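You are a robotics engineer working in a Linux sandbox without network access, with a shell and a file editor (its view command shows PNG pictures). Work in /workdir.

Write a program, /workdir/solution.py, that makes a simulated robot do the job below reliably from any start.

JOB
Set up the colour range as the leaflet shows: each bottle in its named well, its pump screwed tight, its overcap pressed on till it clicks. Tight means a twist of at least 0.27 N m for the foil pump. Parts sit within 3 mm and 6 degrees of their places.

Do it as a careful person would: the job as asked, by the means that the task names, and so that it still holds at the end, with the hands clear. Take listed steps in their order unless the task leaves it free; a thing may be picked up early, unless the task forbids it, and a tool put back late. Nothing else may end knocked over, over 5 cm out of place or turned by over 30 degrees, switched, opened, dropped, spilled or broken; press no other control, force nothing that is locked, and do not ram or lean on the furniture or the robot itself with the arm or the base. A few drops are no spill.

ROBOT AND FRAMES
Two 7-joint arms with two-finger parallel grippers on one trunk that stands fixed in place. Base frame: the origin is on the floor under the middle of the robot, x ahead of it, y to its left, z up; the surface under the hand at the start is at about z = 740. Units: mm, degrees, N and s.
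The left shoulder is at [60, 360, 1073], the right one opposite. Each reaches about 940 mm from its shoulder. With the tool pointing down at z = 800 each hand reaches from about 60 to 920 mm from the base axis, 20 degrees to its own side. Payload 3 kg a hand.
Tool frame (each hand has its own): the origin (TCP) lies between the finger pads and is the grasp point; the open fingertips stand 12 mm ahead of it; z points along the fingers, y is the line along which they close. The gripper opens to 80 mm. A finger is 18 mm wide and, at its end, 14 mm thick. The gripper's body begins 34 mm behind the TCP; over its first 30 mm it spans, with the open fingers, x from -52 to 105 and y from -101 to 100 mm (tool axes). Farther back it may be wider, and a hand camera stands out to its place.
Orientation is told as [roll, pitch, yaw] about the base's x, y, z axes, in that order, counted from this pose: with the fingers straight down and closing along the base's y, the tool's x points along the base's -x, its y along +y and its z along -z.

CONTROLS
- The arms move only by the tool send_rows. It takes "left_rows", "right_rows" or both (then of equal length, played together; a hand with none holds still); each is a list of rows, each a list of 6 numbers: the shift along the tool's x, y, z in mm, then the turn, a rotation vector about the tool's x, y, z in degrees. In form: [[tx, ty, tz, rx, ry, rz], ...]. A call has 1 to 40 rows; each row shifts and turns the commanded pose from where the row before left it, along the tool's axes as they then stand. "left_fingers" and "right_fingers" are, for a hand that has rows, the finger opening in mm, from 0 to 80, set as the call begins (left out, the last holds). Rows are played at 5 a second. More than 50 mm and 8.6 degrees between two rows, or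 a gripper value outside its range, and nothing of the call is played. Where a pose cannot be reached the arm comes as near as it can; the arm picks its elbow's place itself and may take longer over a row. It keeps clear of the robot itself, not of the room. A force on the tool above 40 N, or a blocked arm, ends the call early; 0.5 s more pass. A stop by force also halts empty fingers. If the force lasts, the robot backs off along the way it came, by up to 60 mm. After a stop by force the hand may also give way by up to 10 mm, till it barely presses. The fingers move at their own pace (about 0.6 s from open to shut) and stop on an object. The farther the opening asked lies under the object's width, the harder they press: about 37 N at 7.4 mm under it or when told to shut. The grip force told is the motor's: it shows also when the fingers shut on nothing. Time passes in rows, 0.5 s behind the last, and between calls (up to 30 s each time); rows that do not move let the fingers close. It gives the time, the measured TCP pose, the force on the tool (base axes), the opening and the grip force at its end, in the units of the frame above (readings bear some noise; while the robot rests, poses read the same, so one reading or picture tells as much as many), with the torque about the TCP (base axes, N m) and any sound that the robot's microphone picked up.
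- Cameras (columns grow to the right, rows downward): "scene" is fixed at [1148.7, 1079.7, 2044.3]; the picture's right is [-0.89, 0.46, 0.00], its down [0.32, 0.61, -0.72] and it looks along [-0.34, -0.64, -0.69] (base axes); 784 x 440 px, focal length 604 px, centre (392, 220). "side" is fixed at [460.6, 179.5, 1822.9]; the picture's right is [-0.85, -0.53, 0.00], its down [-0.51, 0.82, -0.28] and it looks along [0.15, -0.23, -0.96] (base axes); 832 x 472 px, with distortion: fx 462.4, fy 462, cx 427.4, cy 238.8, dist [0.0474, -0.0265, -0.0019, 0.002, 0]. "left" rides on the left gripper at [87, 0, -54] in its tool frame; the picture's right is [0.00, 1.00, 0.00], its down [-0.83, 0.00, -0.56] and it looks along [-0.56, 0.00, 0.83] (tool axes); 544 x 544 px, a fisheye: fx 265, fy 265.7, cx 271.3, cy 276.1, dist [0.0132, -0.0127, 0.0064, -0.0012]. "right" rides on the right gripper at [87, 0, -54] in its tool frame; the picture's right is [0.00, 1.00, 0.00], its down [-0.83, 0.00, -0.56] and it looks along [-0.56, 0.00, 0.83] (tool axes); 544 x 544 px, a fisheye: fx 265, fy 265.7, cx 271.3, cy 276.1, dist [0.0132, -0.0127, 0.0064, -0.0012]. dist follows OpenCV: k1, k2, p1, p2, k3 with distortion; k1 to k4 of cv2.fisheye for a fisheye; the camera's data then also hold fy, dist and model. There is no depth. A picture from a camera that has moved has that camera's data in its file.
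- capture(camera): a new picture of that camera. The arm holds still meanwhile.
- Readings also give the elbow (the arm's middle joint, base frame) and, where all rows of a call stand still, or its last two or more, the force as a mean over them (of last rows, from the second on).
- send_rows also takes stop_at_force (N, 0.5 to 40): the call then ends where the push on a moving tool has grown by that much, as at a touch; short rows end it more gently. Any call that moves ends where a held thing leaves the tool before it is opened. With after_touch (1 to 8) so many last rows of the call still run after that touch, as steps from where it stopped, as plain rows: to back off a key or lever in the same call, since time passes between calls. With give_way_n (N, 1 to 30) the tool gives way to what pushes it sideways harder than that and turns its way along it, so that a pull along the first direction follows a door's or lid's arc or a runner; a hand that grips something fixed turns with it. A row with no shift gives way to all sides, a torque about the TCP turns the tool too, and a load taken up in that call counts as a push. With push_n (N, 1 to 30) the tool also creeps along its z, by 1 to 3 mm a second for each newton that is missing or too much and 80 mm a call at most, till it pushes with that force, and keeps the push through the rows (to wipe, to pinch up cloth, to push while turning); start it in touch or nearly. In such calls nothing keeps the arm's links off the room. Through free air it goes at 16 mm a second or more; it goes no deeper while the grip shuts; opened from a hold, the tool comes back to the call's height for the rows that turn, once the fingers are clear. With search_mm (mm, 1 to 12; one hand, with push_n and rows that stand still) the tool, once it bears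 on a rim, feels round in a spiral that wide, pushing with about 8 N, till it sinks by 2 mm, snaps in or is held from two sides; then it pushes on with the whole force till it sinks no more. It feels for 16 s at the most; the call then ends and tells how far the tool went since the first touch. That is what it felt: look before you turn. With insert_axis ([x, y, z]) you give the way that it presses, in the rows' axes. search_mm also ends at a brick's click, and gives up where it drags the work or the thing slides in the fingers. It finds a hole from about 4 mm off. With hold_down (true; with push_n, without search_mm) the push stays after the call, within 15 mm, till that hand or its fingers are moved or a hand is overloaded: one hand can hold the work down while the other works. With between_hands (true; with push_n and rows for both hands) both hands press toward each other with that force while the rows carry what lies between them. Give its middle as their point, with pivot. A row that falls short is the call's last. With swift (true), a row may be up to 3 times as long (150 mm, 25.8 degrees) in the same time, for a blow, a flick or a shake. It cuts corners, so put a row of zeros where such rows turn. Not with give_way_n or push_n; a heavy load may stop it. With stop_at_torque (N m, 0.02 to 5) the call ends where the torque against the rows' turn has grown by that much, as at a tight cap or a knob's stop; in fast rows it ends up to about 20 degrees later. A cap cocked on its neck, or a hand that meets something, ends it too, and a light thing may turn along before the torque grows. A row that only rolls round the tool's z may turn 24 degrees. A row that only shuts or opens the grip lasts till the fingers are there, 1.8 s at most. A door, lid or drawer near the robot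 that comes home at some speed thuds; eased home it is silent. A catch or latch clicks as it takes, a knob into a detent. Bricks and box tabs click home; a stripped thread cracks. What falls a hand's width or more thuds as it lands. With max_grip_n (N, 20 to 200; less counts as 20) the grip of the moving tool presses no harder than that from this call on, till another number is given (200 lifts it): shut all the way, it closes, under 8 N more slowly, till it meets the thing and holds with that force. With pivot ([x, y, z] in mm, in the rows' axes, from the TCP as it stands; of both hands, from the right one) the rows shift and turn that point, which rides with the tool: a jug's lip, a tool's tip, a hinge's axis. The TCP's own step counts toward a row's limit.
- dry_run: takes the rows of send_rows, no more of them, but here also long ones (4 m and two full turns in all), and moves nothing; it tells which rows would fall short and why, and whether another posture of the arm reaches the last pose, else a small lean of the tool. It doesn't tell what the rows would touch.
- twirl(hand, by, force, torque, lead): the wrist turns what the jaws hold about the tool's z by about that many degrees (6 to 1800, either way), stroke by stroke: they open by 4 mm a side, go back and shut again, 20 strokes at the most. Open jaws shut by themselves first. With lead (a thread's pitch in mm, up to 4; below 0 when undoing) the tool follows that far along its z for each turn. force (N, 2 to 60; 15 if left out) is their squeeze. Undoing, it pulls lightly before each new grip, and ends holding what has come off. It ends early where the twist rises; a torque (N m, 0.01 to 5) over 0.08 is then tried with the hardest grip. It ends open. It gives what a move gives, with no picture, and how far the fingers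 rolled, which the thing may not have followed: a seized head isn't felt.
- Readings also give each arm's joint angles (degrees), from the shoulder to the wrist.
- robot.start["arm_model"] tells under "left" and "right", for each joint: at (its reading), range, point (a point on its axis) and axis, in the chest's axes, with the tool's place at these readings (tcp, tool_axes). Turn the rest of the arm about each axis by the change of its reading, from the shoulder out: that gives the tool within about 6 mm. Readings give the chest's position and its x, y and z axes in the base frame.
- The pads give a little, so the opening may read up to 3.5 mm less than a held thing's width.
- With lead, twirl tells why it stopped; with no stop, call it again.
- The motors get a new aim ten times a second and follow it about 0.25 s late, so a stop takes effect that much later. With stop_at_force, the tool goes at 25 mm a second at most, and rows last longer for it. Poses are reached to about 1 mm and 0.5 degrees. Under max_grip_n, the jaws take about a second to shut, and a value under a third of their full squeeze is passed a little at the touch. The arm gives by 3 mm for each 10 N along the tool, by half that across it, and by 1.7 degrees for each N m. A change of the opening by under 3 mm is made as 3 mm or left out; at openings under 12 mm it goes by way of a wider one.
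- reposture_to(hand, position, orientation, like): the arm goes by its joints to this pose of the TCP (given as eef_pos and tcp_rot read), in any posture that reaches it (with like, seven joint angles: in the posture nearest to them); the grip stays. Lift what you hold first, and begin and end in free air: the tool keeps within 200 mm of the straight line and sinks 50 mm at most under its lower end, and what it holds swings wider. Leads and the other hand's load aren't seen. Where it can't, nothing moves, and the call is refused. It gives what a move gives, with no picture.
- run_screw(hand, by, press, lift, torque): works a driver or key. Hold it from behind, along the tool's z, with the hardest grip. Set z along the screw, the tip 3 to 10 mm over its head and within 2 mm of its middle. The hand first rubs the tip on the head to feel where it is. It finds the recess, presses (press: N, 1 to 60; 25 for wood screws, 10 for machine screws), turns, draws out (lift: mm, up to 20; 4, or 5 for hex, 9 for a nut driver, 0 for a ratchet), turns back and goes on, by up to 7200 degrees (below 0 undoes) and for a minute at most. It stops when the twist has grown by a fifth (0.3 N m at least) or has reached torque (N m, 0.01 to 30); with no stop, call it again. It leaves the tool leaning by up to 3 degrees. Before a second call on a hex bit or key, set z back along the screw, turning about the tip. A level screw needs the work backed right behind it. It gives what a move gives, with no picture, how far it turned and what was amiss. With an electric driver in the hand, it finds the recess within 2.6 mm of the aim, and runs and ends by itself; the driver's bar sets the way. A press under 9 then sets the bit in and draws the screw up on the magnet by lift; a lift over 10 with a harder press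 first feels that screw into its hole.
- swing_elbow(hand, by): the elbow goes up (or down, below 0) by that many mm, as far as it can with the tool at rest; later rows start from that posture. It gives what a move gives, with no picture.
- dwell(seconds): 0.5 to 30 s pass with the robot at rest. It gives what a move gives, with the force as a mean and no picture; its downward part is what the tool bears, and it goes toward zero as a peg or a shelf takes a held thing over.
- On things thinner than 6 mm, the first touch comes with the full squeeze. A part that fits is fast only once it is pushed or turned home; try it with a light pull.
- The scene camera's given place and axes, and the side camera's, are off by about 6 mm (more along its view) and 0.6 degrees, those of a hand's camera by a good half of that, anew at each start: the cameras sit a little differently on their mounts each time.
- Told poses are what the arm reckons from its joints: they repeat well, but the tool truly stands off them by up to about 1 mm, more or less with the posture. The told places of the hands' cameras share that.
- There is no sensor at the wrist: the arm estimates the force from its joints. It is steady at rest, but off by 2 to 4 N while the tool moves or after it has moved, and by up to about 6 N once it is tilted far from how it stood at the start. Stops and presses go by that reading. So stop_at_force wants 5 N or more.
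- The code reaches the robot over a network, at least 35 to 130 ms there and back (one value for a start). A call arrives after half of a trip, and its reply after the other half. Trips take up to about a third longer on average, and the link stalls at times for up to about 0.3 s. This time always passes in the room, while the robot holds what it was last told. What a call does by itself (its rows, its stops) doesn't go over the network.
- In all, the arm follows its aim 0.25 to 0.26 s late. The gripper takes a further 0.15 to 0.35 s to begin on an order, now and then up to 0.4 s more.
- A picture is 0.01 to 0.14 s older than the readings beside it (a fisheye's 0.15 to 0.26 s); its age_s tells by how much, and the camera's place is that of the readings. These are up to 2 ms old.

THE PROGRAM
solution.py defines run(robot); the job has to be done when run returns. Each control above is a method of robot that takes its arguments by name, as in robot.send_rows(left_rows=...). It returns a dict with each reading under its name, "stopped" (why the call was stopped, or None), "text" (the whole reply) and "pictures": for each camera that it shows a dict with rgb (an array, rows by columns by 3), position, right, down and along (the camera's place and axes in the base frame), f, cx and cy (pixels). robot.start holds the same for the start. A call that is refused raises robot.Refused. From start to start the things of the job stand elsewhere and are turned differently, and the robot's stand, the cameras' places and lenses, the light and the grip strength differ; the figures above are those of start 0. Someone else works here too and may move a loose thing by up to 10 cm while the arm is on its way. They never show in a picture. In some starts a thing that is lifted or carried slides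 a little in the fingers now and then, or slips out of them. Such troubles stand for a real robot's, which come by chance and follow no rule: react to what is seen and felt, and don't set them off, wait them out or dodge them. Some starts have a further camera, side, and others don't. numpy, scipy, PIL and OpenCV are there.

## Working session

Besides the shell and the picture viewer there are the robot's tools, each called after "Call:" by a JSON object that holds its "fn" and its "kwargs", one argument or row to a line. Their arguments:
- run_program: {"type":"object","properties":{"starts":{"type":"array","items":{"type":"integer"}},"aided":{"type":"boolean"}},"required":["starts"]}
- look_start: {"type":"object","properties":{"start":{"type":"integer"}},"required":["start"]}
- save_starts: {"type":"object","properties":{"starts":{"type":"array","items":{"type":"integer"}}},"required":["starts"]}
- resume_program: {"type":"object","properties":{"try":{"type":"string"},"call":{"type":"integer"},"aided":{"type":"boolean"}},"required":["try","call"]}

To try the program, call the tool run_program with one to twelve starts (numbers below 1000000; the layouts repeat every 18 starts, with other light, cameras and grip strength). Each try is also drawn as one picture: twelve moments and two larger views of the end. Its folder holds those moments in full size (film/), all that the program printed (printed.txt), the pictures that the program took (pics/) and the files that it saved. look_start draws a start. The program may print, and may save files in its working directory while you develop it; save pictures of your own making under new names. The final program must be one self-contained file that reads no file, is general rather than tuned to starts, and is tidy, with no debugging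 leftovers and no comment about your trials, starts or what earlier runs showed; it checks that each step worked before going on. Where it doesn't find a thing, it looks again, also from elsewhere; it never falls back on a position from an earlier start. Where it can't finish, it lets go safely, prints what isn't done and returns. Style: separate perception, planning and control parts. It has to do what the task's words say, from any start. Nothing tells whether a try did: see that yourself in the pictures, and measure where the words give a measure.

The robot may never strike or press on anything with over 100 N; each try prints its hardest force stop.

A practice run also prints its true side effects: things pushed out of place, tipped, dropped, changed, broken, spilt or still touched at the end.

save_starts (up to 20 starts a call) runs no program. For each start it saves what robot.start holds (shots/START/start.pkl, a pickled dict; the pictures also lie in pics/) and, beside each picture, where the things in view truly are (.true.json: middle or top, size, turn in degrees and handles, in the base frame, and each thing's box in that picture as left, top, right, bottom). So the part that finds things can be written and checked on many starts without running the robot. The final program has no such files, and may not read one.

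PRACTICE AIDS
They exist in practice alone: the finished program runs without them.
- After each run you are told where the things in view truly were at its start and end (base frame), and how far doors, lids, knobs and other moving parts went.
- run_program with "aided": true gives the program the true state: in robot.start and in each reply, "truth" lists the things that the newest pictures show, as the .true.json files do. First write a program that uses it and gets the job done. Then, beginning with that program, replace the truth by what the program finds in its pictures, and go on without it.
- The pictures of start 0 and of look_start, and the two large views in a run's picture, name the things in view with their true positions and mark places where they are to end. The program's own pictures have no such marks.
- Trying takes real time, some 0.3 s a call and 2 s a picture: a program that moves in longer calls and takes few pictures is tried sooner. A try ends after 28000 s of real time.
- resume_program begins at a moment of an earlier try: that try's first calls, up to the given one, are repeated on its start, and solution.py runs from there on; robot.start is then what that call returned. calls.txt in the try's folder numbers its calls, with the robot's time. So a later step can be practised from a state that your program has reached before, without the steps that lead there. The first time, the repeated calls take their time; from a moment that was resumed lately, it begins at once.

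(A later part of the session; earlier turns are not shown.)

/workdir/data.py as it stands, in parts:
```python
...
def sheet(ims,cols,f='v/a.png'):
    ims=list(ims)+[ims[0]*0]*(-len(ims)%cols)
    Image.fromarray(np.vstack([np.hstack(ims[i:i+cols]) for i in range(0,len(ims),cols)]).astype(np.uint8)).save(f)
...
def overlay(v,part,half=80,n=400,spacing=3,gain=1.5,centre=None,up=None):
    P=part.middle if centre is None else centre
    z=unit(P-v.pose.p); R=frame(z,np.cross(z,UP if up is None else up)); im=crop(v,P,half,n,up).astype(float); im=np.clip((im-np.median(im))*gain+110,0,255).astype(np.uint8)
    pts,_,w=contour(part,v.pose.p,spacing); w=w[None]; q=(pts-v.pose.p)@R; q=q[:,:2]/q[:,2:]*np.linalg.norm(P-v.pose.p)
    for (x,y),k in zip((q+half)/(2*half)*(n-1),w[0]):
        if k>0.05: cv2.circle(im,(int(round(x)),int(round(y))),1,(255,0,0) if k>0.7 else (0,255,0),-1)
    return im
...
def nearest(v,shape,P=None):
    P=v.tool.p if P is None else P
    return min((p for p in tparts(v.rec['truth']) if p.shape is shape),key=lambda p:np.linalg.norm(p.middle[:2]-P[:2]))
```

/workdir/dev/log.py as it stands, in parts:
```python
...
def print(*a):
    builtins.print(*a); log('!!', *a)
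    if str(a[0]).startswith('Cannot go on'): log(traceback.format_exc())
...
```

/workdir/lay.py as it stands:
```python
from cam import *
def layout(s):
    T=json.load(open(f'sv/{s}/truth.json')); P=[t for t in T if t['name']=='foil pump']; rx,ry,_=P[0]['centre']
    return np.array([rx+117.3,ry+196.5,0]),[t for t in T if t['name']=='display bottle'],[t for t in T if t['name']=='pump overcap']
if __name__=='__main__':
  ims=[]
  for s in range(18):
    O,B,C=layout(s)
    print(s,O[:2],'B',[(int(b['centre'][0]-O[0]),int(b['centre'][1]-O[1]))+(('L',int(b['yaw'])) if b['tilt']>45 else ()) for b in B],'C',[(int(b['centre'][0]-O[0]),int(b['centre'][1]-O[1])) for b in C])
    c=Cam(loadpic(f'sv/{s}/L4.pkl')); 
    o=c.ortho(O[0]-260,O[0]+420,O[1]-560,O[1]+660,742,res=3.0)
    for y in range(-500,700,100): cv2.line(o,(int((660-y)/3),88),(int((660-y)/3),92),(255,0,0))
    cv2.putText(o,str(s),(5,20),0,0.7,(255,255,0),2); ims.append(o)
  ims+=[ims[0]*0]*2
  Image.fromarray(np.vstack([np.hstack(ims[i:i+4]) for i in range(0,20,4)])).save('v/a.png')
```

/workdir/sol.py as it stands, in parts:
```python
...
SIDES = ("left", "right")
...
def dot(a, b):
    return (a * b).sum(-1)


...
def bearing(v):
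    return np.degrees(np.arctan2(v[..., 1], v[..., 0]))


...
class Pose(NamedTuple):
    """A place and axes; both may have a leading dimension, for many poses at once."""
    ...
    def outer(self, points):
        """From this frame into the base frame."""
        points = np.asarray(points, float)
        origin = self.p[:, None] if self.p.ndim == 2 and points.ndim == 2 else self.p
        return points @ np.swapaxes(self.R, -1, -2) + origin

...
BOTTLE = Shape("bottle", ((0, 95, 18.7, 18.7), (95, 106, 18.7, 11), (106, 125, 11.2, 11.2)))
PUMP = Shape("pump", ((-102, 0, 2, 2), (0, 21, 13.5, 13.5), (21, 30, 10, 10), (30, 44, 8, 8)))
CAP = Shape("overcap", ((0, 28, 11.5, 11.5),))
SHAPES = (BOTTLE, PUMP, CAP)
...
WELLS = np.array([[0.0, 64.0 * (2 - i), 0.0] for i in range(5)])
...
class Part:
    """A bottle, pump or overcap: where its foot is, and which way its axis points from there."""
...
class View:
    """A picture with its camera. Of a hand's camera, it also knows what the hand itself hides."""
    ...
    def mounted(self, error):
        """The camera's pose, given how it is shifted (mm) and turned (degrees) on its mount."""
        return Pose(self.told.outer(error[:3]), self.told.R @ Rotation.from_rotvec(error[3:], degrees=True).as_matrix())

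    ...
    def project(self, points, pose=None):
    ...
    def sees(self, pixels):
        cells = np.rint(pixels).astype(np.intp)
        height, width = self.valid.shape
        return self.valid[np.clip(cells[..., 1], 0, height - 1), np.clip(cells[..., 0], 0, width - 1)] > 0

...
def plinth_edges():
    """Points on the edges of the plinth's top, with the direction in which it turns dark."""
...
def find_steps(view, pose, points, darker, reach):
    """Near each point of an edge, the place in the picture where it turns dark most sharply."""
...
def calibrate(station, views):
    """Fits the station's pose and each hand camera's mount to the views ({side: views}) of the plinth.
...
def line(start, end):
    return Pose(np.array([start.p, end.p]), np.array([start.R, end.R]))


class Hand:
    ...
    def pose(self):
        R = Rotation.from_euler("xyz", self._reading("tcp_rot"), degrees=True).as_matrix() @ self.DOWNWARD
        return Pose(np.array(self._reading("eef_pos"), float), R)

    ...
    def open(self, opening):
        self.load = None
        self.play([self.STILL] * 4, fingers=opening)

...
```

```bash
cd /workdir && grep -E "^>|!!|find|station|refit" runs/030_start43/log.txt | cut -c1-260 | head -30
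```

```text
> survey
   station [604.6, -29.8, 775.0] leaflet ([152.0, -103.6, -29.5], 1.3)
   find bottle False 20 [([478.1, 132.0], 0.36), ([503.7, 276.4], 0.35), ([481.1, 68.7], 0.32), ([698.3, 346.1], 0.31), ([547.2, 397.6], 0.1), ([401.9, 436.6], -0.0), ([474.1, 103.7], -0.02)]
   find bottle True 20 [([726.0, -149.2], 0.16), ([726.9, 14.6], 0.14), ([727.4, 228.2], 0.06)]
   refit pump@[486.7, -225.3, 887.0]ax[0.0, 0.0, 1.0] moved [0.0, 0.7, 0.0] q 0.24 true-err [-0.3, 0.7, 0.0] tilt 0 yaw -90.0
   refit pump@[486.9, -275.7, 887.0]ax[0.0, 0.0, 1.0] moved [0.3, 0.3, 0.0] q 0.20 true-err [-0.1, 0.3, 0.0] tilt 0 yaw -90.0
   refit pump@[486.9, -325.6, 887.0]ax[0.0, 0.0, 1.0] moved [0.5, 0.3, 0.0] q 0.20 true-err [-0.1, 0.4, 0.0] tilt 0 yaw -90.0
   refit pump@[486.8, -375.7, 887.0]ax[0.0, 0.0, 1.0] moved [0.6, 0.3, 0.0] q 0.31 true-err [-0.2, 0.3, 0.0] tilt 0 yaw -90.0
   refit pump@[486.4, -425.6, 887.0]ax[0.0, 0.0, 1.0] moved [0.3, 0.3, 0.0] q 0.18 true-err [-0.6, 0.4, 0.0] tilt 0 yaw -90.0
   find overcap True 20 [([644.7, 196.6], 0.34), ([473.2, -116.2], 0.32), ([424.8, 88.2], 0.24), ([446.2, 9.6], 0.23), ([690.0, 134.8], 0.21), ([599.5, 33.8], 0.03), ([600.0, 96.8], 0.02)]
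> stand_bottle black
   find bottle False 11 [([547.2, 397.4], 0.12), ([602.3, -89.8], -0.01), ([848.4, 80.5], -0.01)]
   find bottle True 11 [([725.2, -36.3], 0.14), ([726.4, -228.2], 0.1), ([541.3, -243.4], 0.06)]
   find bottle False 22 [([547.2, 397.4], 0.12), ([401.3, -443.1], -0.01), ([889.7, -341.8], -0.01)]
   find bottle True 22 [([726.8, -95.1], 0.18), ([727.1, -243.5], 0.15), ([556.1, -131.9], 0.07)]
   find bottle False 33 [([546.9, 397.2], 0.13), ([538.0, -423.7], 0.0), ([401.3, -443.1], -0.01)]
   find bottle True 33 [([725.8, -36.0], 0.16), ([727.4, -251.0], 0.13), ([559.1, -132.0], 0.06)]
   find bottle False 44 [([546.9, 397.2], 0.13), ([1001.3, -274.7], -0.0), ([987.4, -187.2], -0.02)]
   find bottle True 44 [([726.6, -81.2], 0.19), ([727.6, -250.1], 0.15), ([850.9, -573.7], 0.15)]
>> lay_aside overcap@[644.7, 196.6, 761.5]ax[0.1, -1.0, 0.0] overcap@[604.6, -29.8, 901.0]ax[0.0, 0.0, 1.0]
>> lay_aside white bottle@[698.3, 346.1, 812.5]ax[0.0, 0.0, 1.0] bottle@[604.8, 34.2, 820.5]ax[0.0, 0.0, 1.0]
>> lay_aside overcap@[644.7, 196.6, 761.5]ax[0.1, -1.0, 0.0] overcap@[604.6, -29.8, 901.0]ax[0.0, 0.0, 1.0]
>> lay_aside blue bottle@[503.7, 276.4, 812.5]ax[0.0, 0.0, 1.0] bottle@[604.6, -29.8, 820.5]ax[0.0, 0.0, 1.0]
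>> lay_aside overcap@[644.7, 196.6, 761.5]ax[0.1, -1.0, 0.0] overcap@[604.6, -29.8, 901.0]ax[0.0, 0.0, 1.0]
>> lay_aside black bottle@[478.1, 132.0, 812.5]ax[0.0, 0.0, 1.0] bottle@[605.0, 98.2, 820.5]ax[0.0, 0.0, 1.0]
>> lay_aside overcap@[644.7, 196.6, 761.5]ax[0.1, -1.0, 0.0] overcap@[604.6, -29.8, 901.0]ax[0.0, 0.0, 1.0]
>> lay_aside overcap@[424.8, 88.2, 761.5]ax[-0.91, -0.41, 0.0] overcap@[604.6, -29.8, 901.0]ax[0.0, 0.0, 1.0]
>> lay_aside amber bottle@[481.1, 68.7, 812.5]ax[0.0, 0.0, 1.0] bottle@[604.4, -93.8, 820.5]ax[0.0, 0.0, 1.0]
>> lay_aside overcap@[424.8, 88.2, 761.5]ax[-0.91, -0.41, 0.0] overcap@[604.6, -29.8, 901.0]ax[0.0, 0.0, 1.0]
>> lay_aside black bottle@[478.1, 132.0, 812.5]ax[0.0, 0.0, 1.0] bottle@[605.0, 98.2, 820.5]ax[0.0, 0.0, 1.0]
```

```bash
cd /workdir && for s in 36 37 38 39 40 41 44 46 47 50 52; do echo == $s; grep -E "find|station" runs/030_start$s/log.txt | head -5 | sed 's/np.float64//g' | cut -c1-260; done
```

```text
== 36
   station [754.6, -29.4, 775.0] leaflet ([150.6, 47.0, -29.5], -0.5)
   find bottle False 20 [([627.8, 195.8], 0.44), ([632.3, -91.5], 0.42), ([826.7, 232.1], 0.38), ([613.9, 64.2], 0.32), ([725.4, 289.8], 0.21), ([593.1, 209.7], 0.01), ([597.7, 173.4], -0.02)]
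   find overcap True 20 [([670.9, 78.6], 0.44), ([615.4, -26.3], 0.43), ([741.5, 345.8], 0.37), ([787.3, 163.8], 0.31), ([545.9, 182.1], 0.2), ([749.7, 34.9], 0.06), ([749.9, 96.6], 0.05)]
   find overcap True 4 [([591.8, -31.2], 0.38), ([759.5, 68.2], 0.1), ([407.3, -163.4], 0.06)]
== 37
   station [754.6, -129.0, 775.0] leaflet ([155.0, 17.1, -29.5], -4.8)
   find bottle False 20 [([584.7, -56.4], 0.44), ([836.7, -71.9], 0.39), ([750.0, 92.2], 0.34), ([856.2, 204.2], 0.31), ([689.9, -326.1], -0.02), ([921.5, -53.8], -0.02), ([881.0, -60.1], -0.03)]
   find bottle True 20 [([677.5, 384.8], 0.38), ([876.6, 5.1], 0.2), ([877.2, -146.2], 0.19)]
   find overcap True 20 [([823.7, 108.3], 0.37), ([746.6, 207.8], 0.36), ([642.3, 38.2], 0.29), ([563.5, 159.6], 0.21), ([602.3, 343.6], 0.15), ([749.2, -2.8], 0.06), ([749.9, -246.7], 0.02)]
   find overcap False 20 [([600.3, 342.6], 0.06), ([745.8, -2.2], 0.06), ([745.6, -67.2], 0.04)]
== 38
   station [754.6, -30.5, 775.0] leaflet ([161.9, 9.0, -29.5], -4.3)
   find bottle False 20 [([811.1, 208.7], 0.58), ([712.9, 299.8], 0.5), ([560.0, 66.4], 0.36), ([828.0, 395.7], 0.32), ([559.6, 399.4], 0.25), ([687.5, -205.5], -0.01), ([677.2, 309.2], -0.02)]
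   find overcap True 20 [([783.5, 268.9], 0.36), ([824.4, 124.7], 0.35), ([620.2, 234.5], 0.33), ([634.6, 133.0], 0.27), ([545.4, 244.0], 0.14), ([749.7, 95.8], 0.05), ([750.1, 36.2], 0.04)]
   find overcap False 20 [([745.9, 97.2], 0.06), ([714.5, -19.1], 0.04), ([745.8, 32.1], 0.04)]
   find overcap True 11 [([545.4, 243.8], 0.15), ([745.4, -150.1], 0.05), ([1077.2, 207.5], 0.05)]
== 39
   station [605.1, -129.8, 775.0] leaflet ([171.9, 2.3, -29.5], -11.2)
   find bottle False 20 [([448.3, 41.2], 0.4), ([399.3, 117.3], 0.34), ([515.6, -236.7], 0.33), ([403.4, 243.2], 0.33), ([644.7, 299.2], 0.19), ([910.5, 76.6], 0.04), ([445.3, 283.6], 0.03)]
   find overcap True 20 [([518.4, -132.7], 0.4), ([471.1, -80.8], 0.36), ([424.7, -83.0], 0.31), ([499.9, 111.2], 0.31), ([598.8, 67.1], 0.31), ([599.9, -3.5], 0.05), ([599.9, -64.1], 0.01)]
== 40
   station [654.7, -29.7, 775.0] leaflet ([152.5, 90.5, -29.5], 6.2)
   find bottle False 20 [([524.8, 3.4], 0.48), ([565.9, 118.2], 0.37), ([492.0, 91.9], 0.37), ([457.3, 193.7], 0.24), ([451.7, 440.9], 0.01), ([960.1, 605.0], -0.0), ([565.6, 424.2], -0.01)]
   find bottle True 20 [([564.0, 473.0], 0.54), ([777.0, 39.0], 0.17), ([501.4, 482.7], 0.11)]
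   find overcap True 20 [([653.5, 361.2], 0.42), ([605.6, 189.5], 0.38), ([565.0, 369.6], 0.36), ([561.5, 54.3], 0.35), ([472.4, 283.8], 0.3), ([649.5, 97.3], 0.04), ([905.1, -138.8], 0.03)]
== 41
   station [705.3, -30.0, 775.0] leaflet ([170.8, 24.5, -29.5], -6.3)
   find bottle False 20 [([712.6, 226.4], 0.48), ([540.0, -77.6], 0.45), ([593.9, 26.7], 0.32), ([710.2, 316.6], 0.19), ([500.5, 439.4], 0.01), ([506.4, 236.4], 0.0), ([680.0, 245.5], -0.01)]
   find bottle True 20 [([875.9, 298.3], 0.54), ([828.0, -102.8], 0.18), ([827.5, 69.4], 0.13)]
   find overcap True 20 [([642.1, 246.3], 0.3), ([591.3, 364.9], 0.26), ([508.1, 145.0], 0.23), ([691.1, 402.3], 0.22), ([506.5, 243.8], 0.2), ([700.5, 35.0], 0.05), ([700.3, 96.2], 0.05)]
== 44
   station [604.7, 20.2, 775.0] leaflet ([150.0, -93.0, -29.5], 2.3)
   find bottle False 20 [([460.1, 187.5], 0.49), ([668.8, 234.4], 0.38), ([688.6, 338.8], 0.37), ([451.3, 456.6], 0.25), ([499.8, 93.9], 0.17), ([424.8, 484.3], 0.01), ([663.8, 310.9], 0.0)]
   find overcap True 20 [([483.7, -3.2], 0.39), ([673.0, 14.9], 0.34), ([680.1, 179.0], 0.32), ([588.4, 350.0], 0.31), ([432.4, 264.2], 0.22), ([600.6, 145.6], 0.05), ([599.6, 85.9], 0.05)]
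== 46
   station [654.3, -80.4, 775.0] leaflet ([162.5, 22.4, -29.5], -1.4)
   find bottle False 20 [([549.3, 85.4], 0.4), ([722.1, 45.0], 0.34), ([655.1, 291.6], 0.33), ([698.6, 182.3], 0.33), ([452.4, 384.3], -0.01), ([976.5, 147.2], -0.02), ([651.8, 47.8], -0.03)]
   find bottle True 20 [([695.6, 421.8], 0.35), ([776.5, -155.1], 0.2), ([777.5, 128.0], 0.17)]
   find overcap True 20 [([564.8, -170.9], 0.33), ([695.1, 132.0], 0.33), ([503.8, -43.2], 0.23), ([502.7, 169.4], 0.19), ([463.7, 126.5], 0.18), ([649.7, 46.6], 0.04), ([648.2, -206.3], 0.03)]
!! the amber bottle does not find its way in at the amber well; trying anew
== 47
   station [604.4, -29.4, 775.0] leaflet ([155.0, 26.2, -29.5], -1.5)
   find bottle False 20 [([676.8, 139.7], 0.54), ([487.9, -53.6], 0.46), ([690.6, 360.7], 0.44), ([618.4, 368.8], 0.21), ([400.0, 435.3], 0.01), ([659.6, 377.3], -0.01), ([400.5, 279.3], -0.02)]
   find bottle True 20 [([458.2, 471.4], 0.25), ([726.9, 47.0], 0.21), ([410.5, 480.3], 0.12)]
   find overcap True 20 [([594.5, 241.6], 0.36), ([554.9, 268.1], 0.31), ([411.2, 173.7], 0.29), ([407.2, -96.3], 0.23), ([429.9, 311.9], 0.22), ([599.2, 96.9], 0.04), ([597.5, -152.0], 0.04)]
== 50
   station [604.4, -29.8, 775.0] leaflet ([166.1, -13.6, -29.5], -1.3)
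   find bottle False 20 [([515.9, 98.6], 0.41), ([475.0, 393.4], 0.39), ([571.8, 216.7], 0.38), ([429.2, -8.4], 0.32), ([927.7, 187.9], 0.03), ([443.0, 412.8], -0.01), ([884.2, 185.5], -0.01)]
   find bottle True 20 [([776.8, 259.8], 0.28), ([727.2, 44.3], 0.16), ([726.3, -115.8], 0.14)]
   find pump True 20 [([766.2, 76.7], 0.13), ([757.7, -171.5], 0.12), ([525.0, 417.6], 0.07), ([553.0, -96.4], 0.06)]
   find overcap True 20 [([670.5, 31.9], 0.35), ([683.9, 319.5], 0.25), ([411.0, 310.1], 0.23), ([433.7, 86.6], 0.2), ([424.5, 406.5], 0.17), ([533.7, 447.1], 0.06), ([565.8, 122.0], 0.04)]
== 52
   station [655.3, -29.5, 775.0] leaflet ([131.1, -19.8, -29.5], -0.8)
   find bottle False 20 [([621.2, 366.5], 0.43), ([545.4, -53.0], 0.41), ([487.1, 245.7], 0.38), ([516.4, 24.9], 0.28), ([962.6, 179.8], 0.01), ([453.5, 443.5], 0.0), ([454.1, 261.2], 0.0)]
   find bottle True 20 [([826.5, 352.9], 0.37), ([782.3, 96.1], 0.12), ([461.7, 485.4], 0.05)]
   find overcap True 20 [([708.2, 357.7], 0.38), ([681.4, 163.9], 0.33), ([521.0, 80.5], 0.29), ([459.6, 401.2], 0.19), ([850.4, 233.3], 0.18), ([650.2, 97.0], 0.04), ([649.9, 35.0], 0.03)]
   find overcap True 4 [([519.6, 161.4], 0.33), ([669.6, 1.8], 0.02), ([677.3, -69.4], 0.01)]
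```

```bash
cd /workdir && f=runs/030_start46/log.txt; n=$(grep -n "stand_bottle amber" $f | head -1 | cut -d: -f1); sed -n "$n,+34p" $f | cut -c1-230
```

```text
> stand_bottle amber
>> pick T(amber bottle@[722.1, 45.0, 812.5]ax[0.0, 0.0, 1.0] -> [653.9, -144.4, 820.5] left phi -15 cost 0.4)
   171 l 1  t 246.7 p [653.8, -80.8, 926.9] r [   0.   -0. -120.] q7 -90 F [-1.6, 0.6, -0.1] Tz -0.05 w 42.0 g 0.2  
   172 l 13 {'fingers': 42.0} t 250.1 p [722.4, 46.2, 929.1] r [  0. -15. -30.] q7 -24 F [-0.8, -0.5, 1.0] Tz -0.12 w 42.0 g 0.0  
   above left q [ 53.  40. -33.  94.  32.  40. -24.] elbow [248.9, 184.0, 1272.0] cost 0.0
   pic 36 left
   refit amber bottle@[723.3, 43.7, 812.5]ax[0.0, 0.0, 1.0] moved [1.2, -1.2, 0.0] q 0.35 true-err [1.3, -2.3, 0.5] tilt 0 yaw 2.0
   175 l 3  t 252.8 p [722.8, 44.7, 899.9] r [  0. -15. -30.] q7 -25 F [-1.1, -1.2, 0.5] Tz -0.02 w 42.0 g 0.0  
   pic 37 left
   refit amber bottle@[723.5, 44.1, 812.5]ax[0.0, 0.0, 1.0] moved [0.2, 0.3, 0.0] q 0.32 true-err [1.5, -1.9, 0.5] tilt 0 yaw 2.0
   178 l 1  t 255.1 p [723.3, 43.7, 896.2] r [  0. -15. -30.] q7 -25 F [-0.7, -0.4, 1.7] Tz -0.06 w 42.0 g 0.1  
   179 l 7 {'force': 7.0} t 257.1 p [723.6, 44.0, 870.1] r [  0. -15. -30.] q7 -26 F [-0.7, 0.3, 1.3] Tz -0.17 w 42.0 g 0.1  
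   180 l 4 {'n': 20.0, 'fingers': 0.0} t 259.7 p [723.6, 43.9, 870.5] r [  0. -15. -30.] q7 -26 F [-0.3, -0.4, 2.6] Tz -0.05 w 22.1 g 16.2  
   181 l 4 {'n': 200.0, 'fingers': 0.0} t 261.1 p [723.5, 43.9, 870.5] r [  0. -15. -30.] q7 -26 F [-0.3, -0.7, 0.9] Tz -0.04 w 21.8 g 42.4  
   182 l 2  t 262.1 p [723.3, 43.7, 889.8] r [  0. -15. -30.] q7 -25 F [-0.7, 0.3, -0.1] Tz -0.24 w 21.8 g 41.9 true-err [1.2, -2.1, -0.2] tilt 0 yaw 3.0 
>> insert amber
   184 l 7  t 264.3 p [722.9, 44.1, 1039.8] r [  0. -15. -30.] q7 -19 F [-1.3, 0.5, 0.4] Tz -0.1 w 21.8 g 42.9 true-err [0.8, -2.7, -0.2] tilt 0 yaw 3.0 
   185 l 7  t 266.4 p [653.7, -144.5, 1041.8] r [ -0. -15. -60.] q7 -32 F [-2.0, 1.1, -1.2] Tz -0.09 w 21.8 g 41.7 true-err [-0.5, -2.8, -0.2] tilt 0 yaw -27.0 
   above left q [ 57.  39. -25.  73.  25.  58. -32.] elbow [230.1, 163.9, 1271.1] cost 0.3
   pic 38 left
   held bottle gain 0.13 moved [-2.8, 0.0, -0.1] swung 2.8 before true-err [-0.4, -3.4, 0.2] tilt 0 yaw -27.0 after true-err [1.0, -5.7, 1.1] ti
   188 l 12  t 271.6 p [654.8, -144.5, 907.4] r [ -0. -12. -60.] q7 -35 F [-1.1, -0.4, 1.2] Tz -0.07 w 21.8 g 42.9 true-err [1.6, -5.6, 0.2] tilt 3 yaw -27.0 
   pic 39 left
   191 l 1  t 273.9 p [653.3, -144.4, 903.7] r [  0. -12. -60.] q7 -34 F [-0.8, -0.8, 0.2] Tz -0.27 w 21.8 g 42.3 true-err [1.4, -5.0, 0.5] tilt 3 yaw -27.0 
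   192 l 7 {'force': 7.0} t 275.3 p [653.8, -144.4, 895.8] r [  0. -12. -60.] q7 -34 F [-0.1, -0.5, -0.2] Tz 0.05 w 21.8 g 42.1 true-err [1.9, -5.0, 0.6] tilt 3 yaw -27.0 ["stopped in row 4 (left hand): the force on the tool chang
   193 l 6 {'force': 7.0} t 276.4 p [654.1, -144.5, 895.7] r [  0. -12. -60.] q7 -34 F [0.7, 1.1, 0.7] Tz -0.11 w 21.8 g 42.4 true-err [1.1, -6.0, 0.5] tilt 3 yaw -27.0 ["stopped in row 3 (left hand): the force on the tool changed
   194 l 1  t 277.2 p [654.0, -144.2, 899.0] r [  0. -12. -60.] q7 -34 F [-0.2, -0.1, -0.3] Tz -0.17 w 21.8 g 42.1 true-err [2.1, -5.8, 0.8] tilt 3 yaw -27.0 
   195 l 1  t 278.1 p [656.0, -144.7, 898.5] r [ -0. -12. -60.] q7 -35 F [-1.4, 0.6, 0.3] Tz -0.06 w 21.8 g 42.6 true-err [1.8, -5.8, 0.3] tilt 3 yaw -27.0 
   196 l 6 {'force': 7.0} t 279.3 p [656.2, -145.0, 895.7] r [ -0. -12. -60.] q7 -34 F [-1.4, -0.4, 1.5] Tz -0.09 w 21.8 g 41.9 true-err [2.1, -6.0, 0.5] tilt 4 yaw -27.0 ["stopped in row 3 (left hand): the force on the tool chang
   197 l 6 {'force': 7.0} t 280.5 p [656.1, -145.1, 895.6] r [ -0. -12. -60.] q7 -34 F [-1.8, -0.3, 1.2] Tz 0.02 w 21.8 g 42.6 true-err [2.0, -6.1, 0.4] tilt 4 yaw -27.0 ["stopped in row 3 (left hand): the force on the tool change
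   198 l 1  t 281.3 p [656.1, -144.9, 898.9] r [ -0. -12. -60.] q7 -34 F [-1.1, -0.2, 0.0] Tz -0.07 w 21.8 g 42.4 true-err [1.9, -6.0, 0.7] tilt 3 yaw -27.0 
   199 l 1  t 282.1 p [654.1, -141.6, 898.1] r [ -0. -12. -60.] q7 -35 F [-0.9, -0.9, 0.6] Tz -0.07 w 21.8 g 42.4 true-err [1.9, -5.6, 0.9] tilt 4 yaw -27.0 
   200 l 6 {'force': 7.0} t 283.3 p [654.3, -142.3, 895.7] r [ -0. -12. -60.] q7 -34 F [-0.8, 0.2, 0.6] Tz -0.17 w 21.8 g 41.8 true-err [2.2, -6.3, 0.5] tilt 4 yaw -27.0 ["stopped in row 3 (left hand): the force on the tool change
   201 l 6 {'force': 7.0} t 284.5 p [654.0, -141.6, 895.9] r [  0. -12. -60.] q7 -35 F [-1.0, 0.0, 1.2] Tz -0.08 w 21.8 g 41.8 true-err [2.0, -5.7, 0.7] tilt 4 yaw -27.0 ["stopped in row 3 (left hand): the force on the tool change
   202 l 1  t 285.3 p [654.0, -141.8, 899.3] r [ -0. -13. -60.] q7 -35 F [-0.2, -0.4, 1.0] Tz 0.01 w 21.8 g 42.4 true-err [2.0, -6.0, 1.1] tilt 4 yaw -27.0 
```

```bash
cd /workdir && f=runs/030_start46/log.txt; n=$(grep -n "pump is not where" $f | head -1 | cut -d: -f1); sed -n "$((n-36)),$((n+1))p" $f | cut -c1-230
```

```text
   875 l 1  t 1307.2 p [655.9, -10.9, 964.4] r [  0. -44. -91.] q7 -110 F [-2.7, -1.0, 0.6] Tz 0.29 w 37.0 g 0.0  
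   876 l 7 {'fingers': 0.0} t 1309.3 p [656.0, -16.2, 954.8] r [   0.    0. -105.] q7 -84 F [-1.2, 0.2, -0.8] Tz -0.12 w 0.6 g 0.0  
   above left q [ 55.  38. -30.  86.  20.  61. -84.] elbow [236.0, 176.9, 1279.0] cost 0.6
   877 l 2  t 1310.3 p [654.6, -15.8, 937.3] r [   0.   -0. -105.] q7 -84 F [-0.3, -0.2, 1.0] Tz -0.3 w 0.6 g 0.0  
   878 l 4 {'force': 7.0} t 1311.8 p [655.8, -16.0, 927.9] r [   0.   -0. -105.] q7 -84 F [-1.3, 1.9, 5.2] Tz -0.04 w 0.6 g 0.1  
   879 l 1  t 1312.6 p [655.9, -16.2, 928.3] r [   0.   -0. -105.] q7 -84 F [-1.3, 1.0, 0.7] Tz -0.1 w 0.6 g 0.5  
   880 l 4  t 1314.0 p [657.3, -16.8, 927.6] r [   0.   -0. -105.] q7 -84 F [-2.0, 1.1, 14.6] Tz -0.08 w 0.6 g 0.1  
   881 l 2  t 1315.0 p [655.9, -15.9, 927.7] r [   0.   -0. -105.] q7 -84 F [-2.3, 0.2, 16.4] Tz -0.01 w 0.6 g 0.4  
   882 l 3  t 1316.2 p [655.6, -16.2, 926.2] r [   1.   -0. -105.] q7 -84 F [-0.3, -0.2, 21.0] Tz 0.07 w 0.6 g 0.1  ['heard: snap']
   883 l 2  t 1317.2 p [655.6, -16.3, 926.1] r [   1.   -0. -105.] q7 -84 F [-0.3, -0.2, 24.3] Tz 0.06 w 0.6 g 0.4  
   884 l 3  t 1318.4 p [656.3, -16.8, 927.2] r [   0.    0. -105.] q7 -84 F [-1.7, 1.2, 2.9] Tz 0.1 w 0.6 g 0.1  
   885 l 4  t 1319.8 p [656.3, -16.2, 970.2] r [   0.   -0. -105.] q7 -84 F [-1.5, 0.9, -0.1] Tz -0.08 w 0.6 g 0.0  
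> fit_cap blue
>> pick T(overcap@[694.2, 132.0, 761.5]ax[0.42, 0.91, 0.0] -> [654.3, -80.4, 902.0] left phi 60 cost 3.5)
   887 l 6 {'fingers': 37.0} t 1322.4 p [696.5, 136.1, 932.1] r [  -0.  -30. -115.] q7 -124 F [-2.0, 0.4, 1.4] Tz 0.18 w 37.5 g 0.1  
   above left q [  28.   37.  -20.   89.   43.   71. -124.] elbow [294.9, 266.8, 1280.0] cost 0.0
   pic 104 left
   refit overcap@[693.9, 129.5, 761.5]ax[0.42, 0.91, 0.0] moved [-0.3, -2.4, 0.0] q 0.35 true-err [-1.1, -3.5, 0.5] tilt 90 yaw -115.0
   890 l 12  t 1326.9 p [696.6, 132.6, 797.3] r [   0.  -30. -115.] q7 -131 F [0.1, 0.5, 1.2] Tz -0.02 w 37.5 g 0.1  
   pic 105 left
   refit overcap@[691.3, 124.3, 761.5]ax[0.39, 0.92, 0.0] moved [-2.6, -5.2, 0.0] q 0.28 true-err [-3.7, -8.7, 0.5] tilt 90 yaw -115.0
   893 l 1  t 1329.2 p [693.3, 128.1, 792.5] r [   0.  -30. -113.] q7 -130 F [-1.7, 0.1, 1.3] Tz 0.06 w 37.5 g 0.0  
   894 l 7 {'force': 7.0} t 1331.2 p [693.2, 127.7, 767.2] r [   0.  -30. -113.] q7 -132 F [-2.2, -1.4, 1.1] Tz 0.11 w 37.5 g 0.1  
   895 l 4 {'n': 20.0, 'fingers': 0.0} t 1333.8 p [693.2, 127.7, 767.3] r [   0.  -30. -113.] q7 -132 F [-2.2, -1.6, 1.3] Tz 0.1 w 22.1 g 17.1  
   896 l 2  t 1334.9 p [693.3, 127.8, 787.7] r [   0.  -30. -113.] q7 -130 F [-0.9, 2.0, 0.3] Tz 0.04 w 22.1 g 17.1 true-err [-4.2, -8.7, -0.1] tilt 90 yaw -160.0 
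>> insert blue
   898 l 7  t 1337.0 p [693.3, 127.8, 936.1] r [   0.  -30. -113.] q7 -122 F [-1.9, -0.4, 0.0] Tz 0.16 w 22.1 g 17.2 true-err [-4.2, -9.7, 0.3] tilt 90 yaw -157.0 
   899 l 17  t 1341.0 p [648.0, -80.8, 953.9] r [ -0.  60. 180.] q7 -81 F [-0.1, 0.3, -0.8] Tz -0.06 w 22.1 g 17.0 true-err [-0.2, -0.8, -8.0] tilt 1 yaw 180.0 
   above left q [ 92.  55. -66. 108. -40.   1. -81.] elbow [122.8, 79.0, 1227.0] cost 2.7
   pic 106 left
   held overcap gain 0.07 moved [-3.1, 0.0, 2.1] swung 0.0 before true-err [0.6, -0.2, -8.0] tilt 1 yaw 179.0 after true-err [0.9, -0.2, -11.7] 
   902 l 1  t 1343.7 p [648.0, -80.9, 944.1] r [ -0.  60. 179.] q7 -80 F [-0.9, -0.2, 0.1] Tz -0.05 w 22.1 g 17.0 true-err [-0.2, -0.9, -11.5] tilt 1 yaw 179.0 
   pic 107 left
   stack blue 2 moved [0.4, 0.6] q 0.06 true-err [-1.4, -0.8, 0.5] tilt 0 yaw 40.0
   905 l 1  t 1346.0 p [648.4, -79.9, 941.8] r [ -0.  60. 179.] q7 -79 F [-1.8, -0.8, -0.5] Tz 0.1 w 22.1 g 17.3 true-err [0.2, -0.9, -11.8] tilt 1 yaw 179.0 
   906 l 9 {'force': 7.0} t 1348.4 p [648.7, -80.4, 906.2] r [ -0.  60. 179.] q7 -76 F [-2.6, -0.6, -0.9] Tz 0.1 w 22.1 g 17.2 true-err [0.5, -0.4, -11.4] tilt 1 yaw 179.0 
!! the pump is not where it was; trying anew
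   907 l 3  t 1349.7 p [648.3, -80.3, 953.3] r [  0.  60. 180.] q7 -80 F [-1.3, -1.4, -1.4] Tz 0.0 w 22.1 g 17.0 true-err [0.1, -0.4, -11.3] tilt 0 yaw 179.0 
```

```bash
cd /workdir && cat > t20.py <<'EOF'
from data import *
import sys
def vload(d,n):
    f=f'{d}/v{n:03d}.pkl'; r=pickle.load(open(f,'rb')); r['rgb']=np.array(Image.open(f[:-4]+'.png'))
    load=r['load'] and Part({s.name:s for s in SHAPES}[r['load'][0]],r['load'][1],r['load'][2])
    v=View(r,Pose(*r['tool']),r['width'],load); v.pose=v.mounted(r['mounts'][r['side']]); v.rec=r; v.tag=r['tag']; v.side=r['side']; v.load=load; return v
def believed(v): return [Part({s.name:s for s in SHAPES}[n],f,a,c) for n,f,a,c in v.rec['parts']]
if __name__=='__main__':
    d='runs/030_start46'; ims=[]
    for n,shape,half in ((104,CAP,30),(105,CAP,30),(37,BOTTLE,80),(38,BOTTLE,80)):
        v=vload(d,n); t=nearest(v,shape); print(v.rec['mounts'][v.side]); ims.append(overlay(v,t,half,400,3 if half<50 else 6))
    v=vload(d,106); t=v.loads[0]; ims.append(overlay(v,t,30)); 
    v=vload(d,107); t=nearest(v,PUMP); ims.append(overlay(v,t,45)); 
    ims.append(cv2.resize(vload(d,105).rgb,(400,400))); ims.append(cv2.resize(vload(d,38).rgb,(400,400)))
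    sheet(ims,4)
EOF
python t20.py
```

```text
[-2.   3.7  1.7 -0.  -0.   0.2]
[-2.   3.7  1.7 -0.  -0.   0.2]
[-2.   3.7  1.7 -0.  -0.   0.2]
[-2.   3.7  1.7 -0.  -0.   0.2]
```

View /workdir/v/a.png

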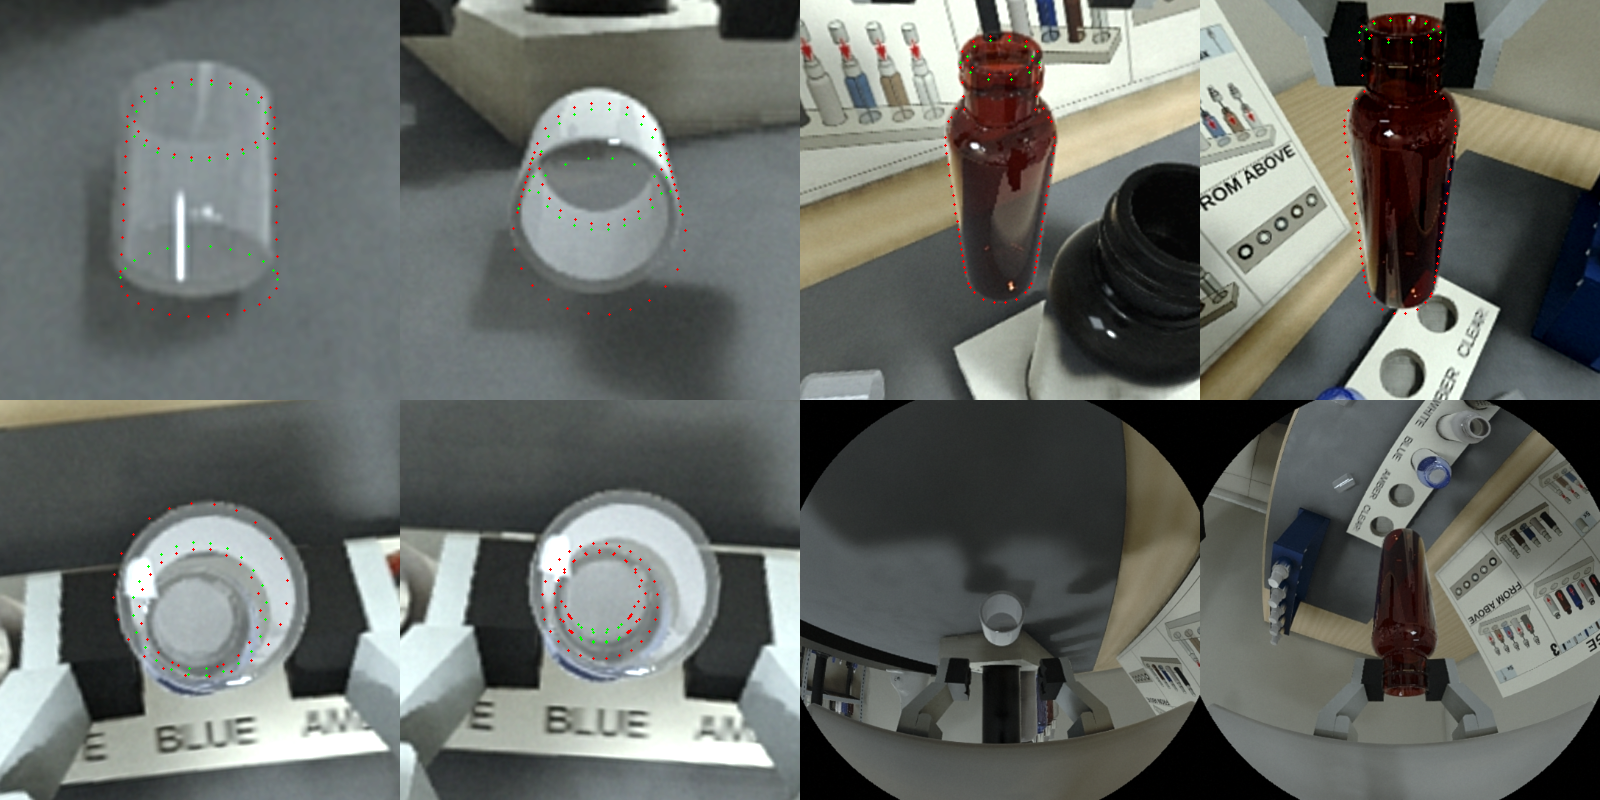

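```bash
cd /workdir && cat > t21.py <<'EOF'
from t20 import *
from lay import layout
import os
RUN={s:f'runs/030_start{s}' for s in (36,37,38,39,40,41,43,44,46,47,50,52)}
def allviews(d): return [vload(d,int(f[-7:-4])) for f in sorted(glob.glob(d+'/v*.pkl'))]
if __name__=='__main__':
  np.set_printoptions(precision=2)
  for s in map(int,sys.argv[1:]):
    V=allviews(RUN[s]); last=V[-1]; st=Pose(*last.rec['station']); O=layout(s%18)[0]
    print(s,'station err',st.p-O-[0,0,775],'yaw %.2f'%bearing(st.R[:,0]))
    near={k:[v for v in V[:20] if v.side==k][:5] for k in SIDES}
    def close(v):
        c=st.outer(WELLS); px=v.project(c); return v.sees(px).sum()>=2 and np.linalg.norm(c-v.pose.p,axis=1).min()<230 and sum(n=='bottle' and abs(f[2]-758)<2 and a[2]>.9 for n,f,a,_ in v.rec['parts'])<3
    more={k:[v for v in V[20:] if v.side==k and close(v)][:8] for k in SIDES}
    st2,m2,mis=calibrate(st,{k:near[k]+more[k] for k in SIDES})
    print('   with close: station err',st2.p-O-[0,0,775],[len(more[k]) for k in SIDES],np.array(mis))
    for k in SIDES: print('  ',k,last.rec['mounts'][k],'->',m2[k])
EOF
python t21.py 36 37 40 46 50 52 47 38
```

```text
36 station err [0.31 0.13 0.  ] yaw 0.03
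   with close: station err [0.39 0.14 0.  ] [4, 1] [0.16 0.22 0.2  0.18 0.22 0.2  0.27 0.28 0.3  0.18 0.2  0.18 0.21 0.24 0.23]
   left [ 2.15 -0.3   6.33 -0.19 -0.06  0.24] -> [ 1.94 -0.06  6.24 -0.16 -0.05  0.33]
   right [-1.57  5.52 -2.56 -0.29  0.27 -0.1 ] -> [-0.92  5.36 -2.64 -0.33  0.15 -0.1 ]
37 station err [0.31 0.48 0.  ] yaw 0.25
   with close: station err [0.45 0.37 0.  ] [4, 1] [0.14 0.23 0.49 0.25 0.18 0.23 0.18 0.29 0.33 0.14 0.2  0.18 0.26 0.18 0.47]
   left [ 1.68 -1.86 -0.57 -0.27  0.28 -0.05] -> [ 1.19 -0.63 -0.59 -0.09  0.35 -0.02]
   right [ 0.39  1.23 -0.67 -0.13  0.02 -0.01] -> [ 0.26  1.78 -0.52 -0.05  0.01  0.05]
40 station err [ 0.39 -0.15  0.  ] yaw -0.03
   with close: station err [ 0.38 -0.16  0.  ] [2, 1] [0.24 0.2  0.2  0.25 0.2  0.2  0.18 0.15 0.31 0.27 0.24 0.32 0.28]
   left [-0.97  2.81  1.81 -0.24  0.36  0.03] -> [-1.05  2.49  2.01 -0.28  0.38  0.06]
   right [-0.62  3.88  4.04 -0.18 -0.07 -0.09] -> [-0.25  3.71  3.94 -0.2  -0.14 -0.08]
46 station err [-0.04 -0.94  0.  ] yaw -0.36
   with close: station err [-0.57 -1.26  0.  ] [3, 2] [0.22 0.34 0.19 0.23 0.44 0.66 0.59 0.57 0.2  0.65 0.28 0.56 0.28 0.27 0.3 ]
   left [-2.04  3.66  1.72 -0.02 -0.03  0.18] -> [-1.38  2.36  1.95 -0.16 -0.14 -0.04]
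   right [-1.23  0.84 -7.74 -0.12  0.29 -0.01] -> [-0.55  0.85 -7.88 -0.05  0.15 -0.15]
50 station err [ 0.05 -0.3   0.  ] yaw -0.19
   with close: station err [-0.12 -0.23  0.  ] [4, 1] [0.16 0.34 0.19 0.21 0.17 0.45 0.17 0.17 0.3  0.19 0.42 0.32 0.63 0.17 0.49]
   left [ 3.11  2.04 -8.02 -0.09 -0.13  0.3 ] -> [ 2.73  1.8  -8.36 -0.09 -0.06  0.16]
   right [-2.82  4.05 -9.38 -0.2   0.52  0.42] -> [-3.5   3.44 -9.59 -0.29  0.66  0.32]
52 station err [0.97 0.04 0.  ] yaw 0.04
   with close: station err [ 0.96 -0.04  0.  ] [2, 3] [0.19 0.22 0.17 0.21 0.21 0.15 0.2  0.16 0.26 0.24 0.2  0.3  0.36 0.35 0.25]
   left [-2.02  2.82 -6.69  0.12  0.28 -0.17] -> [-1.75  2.82 -6.72  0.13  0.23 -0.21]
   right [-1.67  1.92 -0.97  0.2  -0.06 -0.15] -> [-1.88  1.72 -1.03  0.16 -0.03 -0.18]
47 station err [0.11 0.11 0.  ] yaw -0.02
   with close: station err [0.14 0.03 0.  ] [8, 1] [0.28 0.2  0.15 0.18 0.19 0.16 0.19 0.18 0.16 0.28 0.3  0.32 0.31 0.15 0.26 0.18 0.19 0.17 0.37]
   left [-0.53  7.82  0.85 -0.46 -0.04  0.03] -> [-0.6   7.79  0.82 -0.47 -0.04  0.01]
   right [-1.47  0.09 -3.93  0.01 -0.04 -0.23] -> [-1.11  0.37 -3.83  0.06 -0.11 -0.25]
38 station err [ 0.35 -1.03  0.  ] yaw 0.01
   with close: station err [ 0.29 -1.03  0.  ] [7, 1] [0.28 0.31 0.21 0.18 0.23 0.37 0.68 0.21 0.14 0.2  0.35 0.42 0.18 0.17 0.17 0.16 0.23 0.27]
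   left [-3.27 -0.97 -2.95  0.09 -0.13 -0.31] -> [-2.98 -1.95 -3.15 -0.08 -0.19 -0.3 ]
   right [ 0.11  5.83  4.39 -0.11 -0.27  0.04] -> [ 0.41  5.53  4.22 -0.15 -0.32  0.05]
```

```bash
cd /workdir && cat > t22.py <<'EOF'
from t21 import *
s=int(sys.argv[1]); V=allviews(RUN[s]); last=V[-1]; st=Pose(*last.rec['station']); ims=[]
pts,dark=plinth_edges()
for v in [v for v in V[:20] if v.side==sys.argv[2]][:5]:
    v.pose=v.mounted(last.rec['mounts'][v.side])
    found,normal,seen=find_steps(v,v.pose,st.outer(pts),dark@st.R.T,2); px=v.project(st.outer(pts)); r=dot(px-found,normal)
    lo=np.maximum(px.min(0)-12,0).astype(int); hi=(px.max(0)+12).astype(int); k=560/ (hi-lo).max()
    im=np.zeros((560,560,3),np.uint8); c=cv2.resize(v.rgb[lo[1]:hi[1],lo[0]:hi[0]],None,fx=k,fy=k,interpolation=cv2.INTER_CUBIC)[:560,:560]; im[:c.shape[0],:c.shape[1]]=c
    for p,n,e,ok in zip(px,normal,r,seen):
        a=(p-lo+.5)*k; cv2.line(im,tuple(a.astype(int).tolist()),tuple((a-n*e*10).astype(int).tolist()),(255,0,0) if ok else (0,0,255),1)
    ims.append(im)
sheet(ims,3)
EOF
python t22.py 46 left
```

```text
(no output)
```

View /workdir/v/a.png

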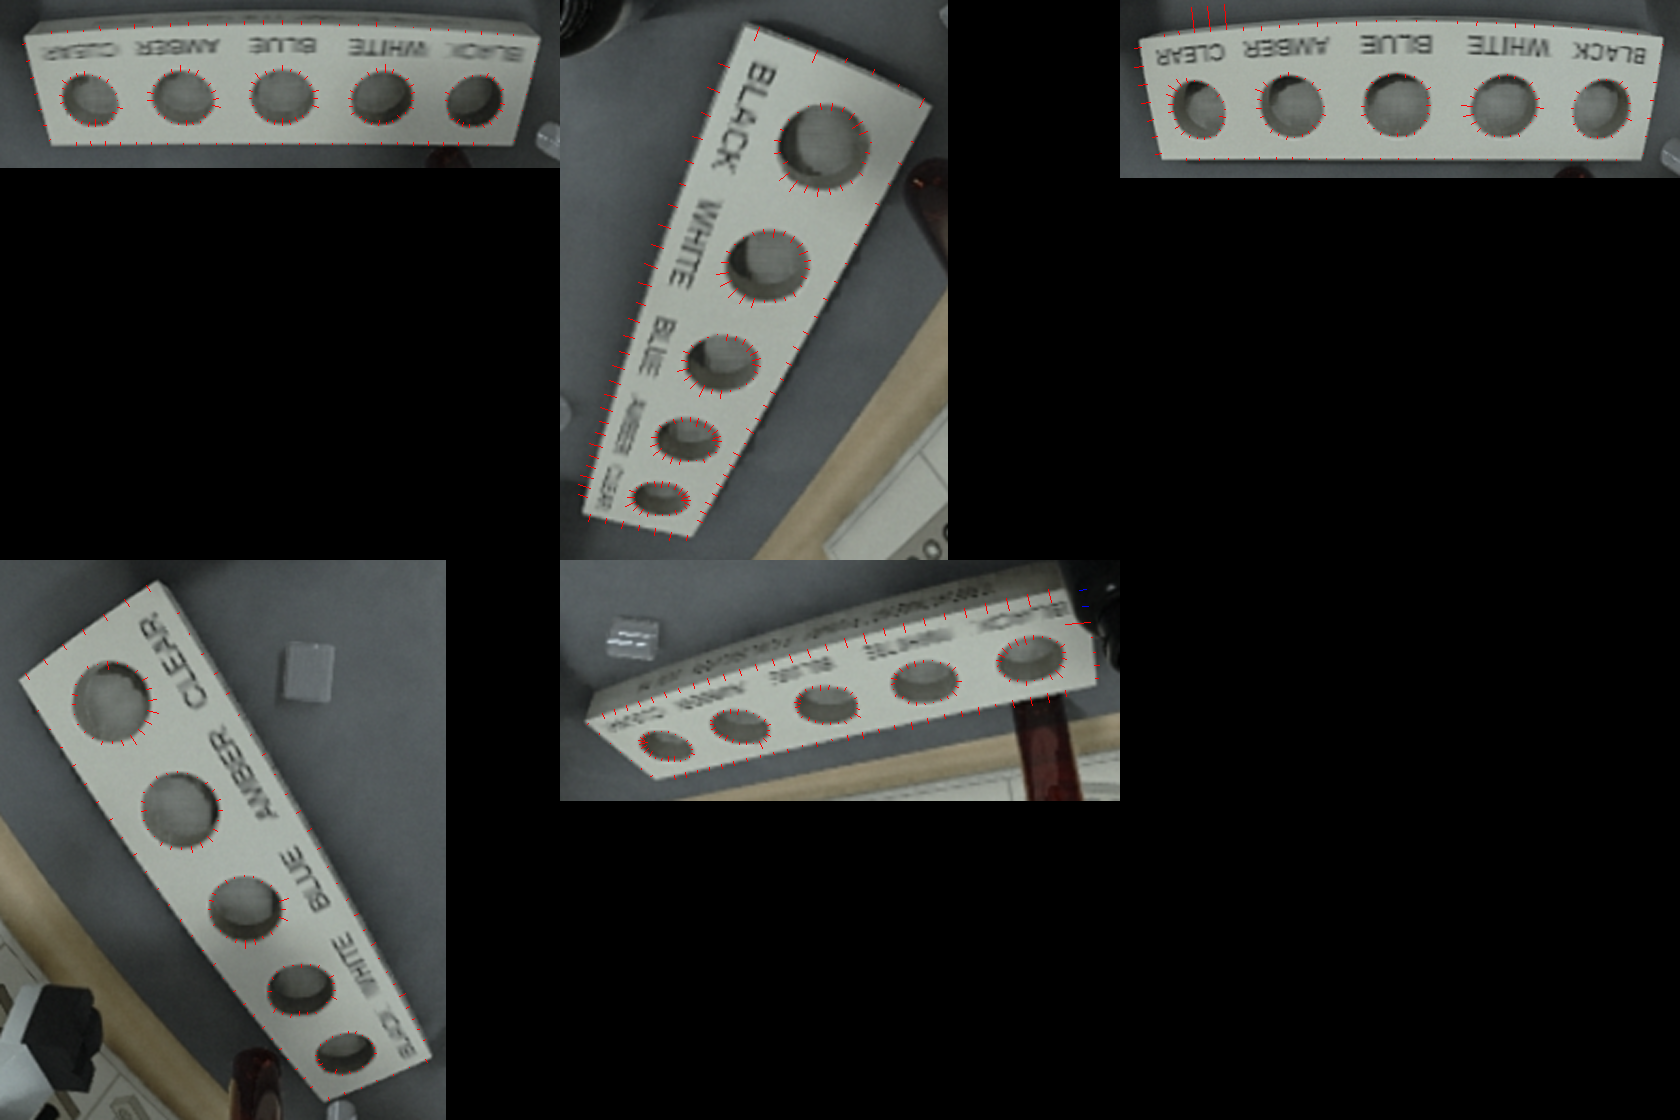

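```bash
cd /workdir && python - <<'EOF'
from t21 import *
ims=[]
for s,n in ((46,1),(46,9),(50,2),(47,10)):
    v=vload(RUN[s],n); print(v.side,v.rec['width'])
    ims.append(cv2.resize(v.rgb[290:470,70:480],None,fx=2.2,fy=2.2,interpolation=cv2.INTER_CUBIC))
for s,n in ((46,36),(36,40)):
    v=vload(RUN[s],n); print(v.side,v.rec['width'])
    ims.append(cv2.resize(v.rgb[290:470,70:480],None,fx=2.2,fy=2.2,interpolation=cv2.INTER_CUBIC))
sheet(ims,2)
EOF
```

```text
right 80.1
left 80.1
right 80.1
left 80.0
left 42.0
right 42.6
```

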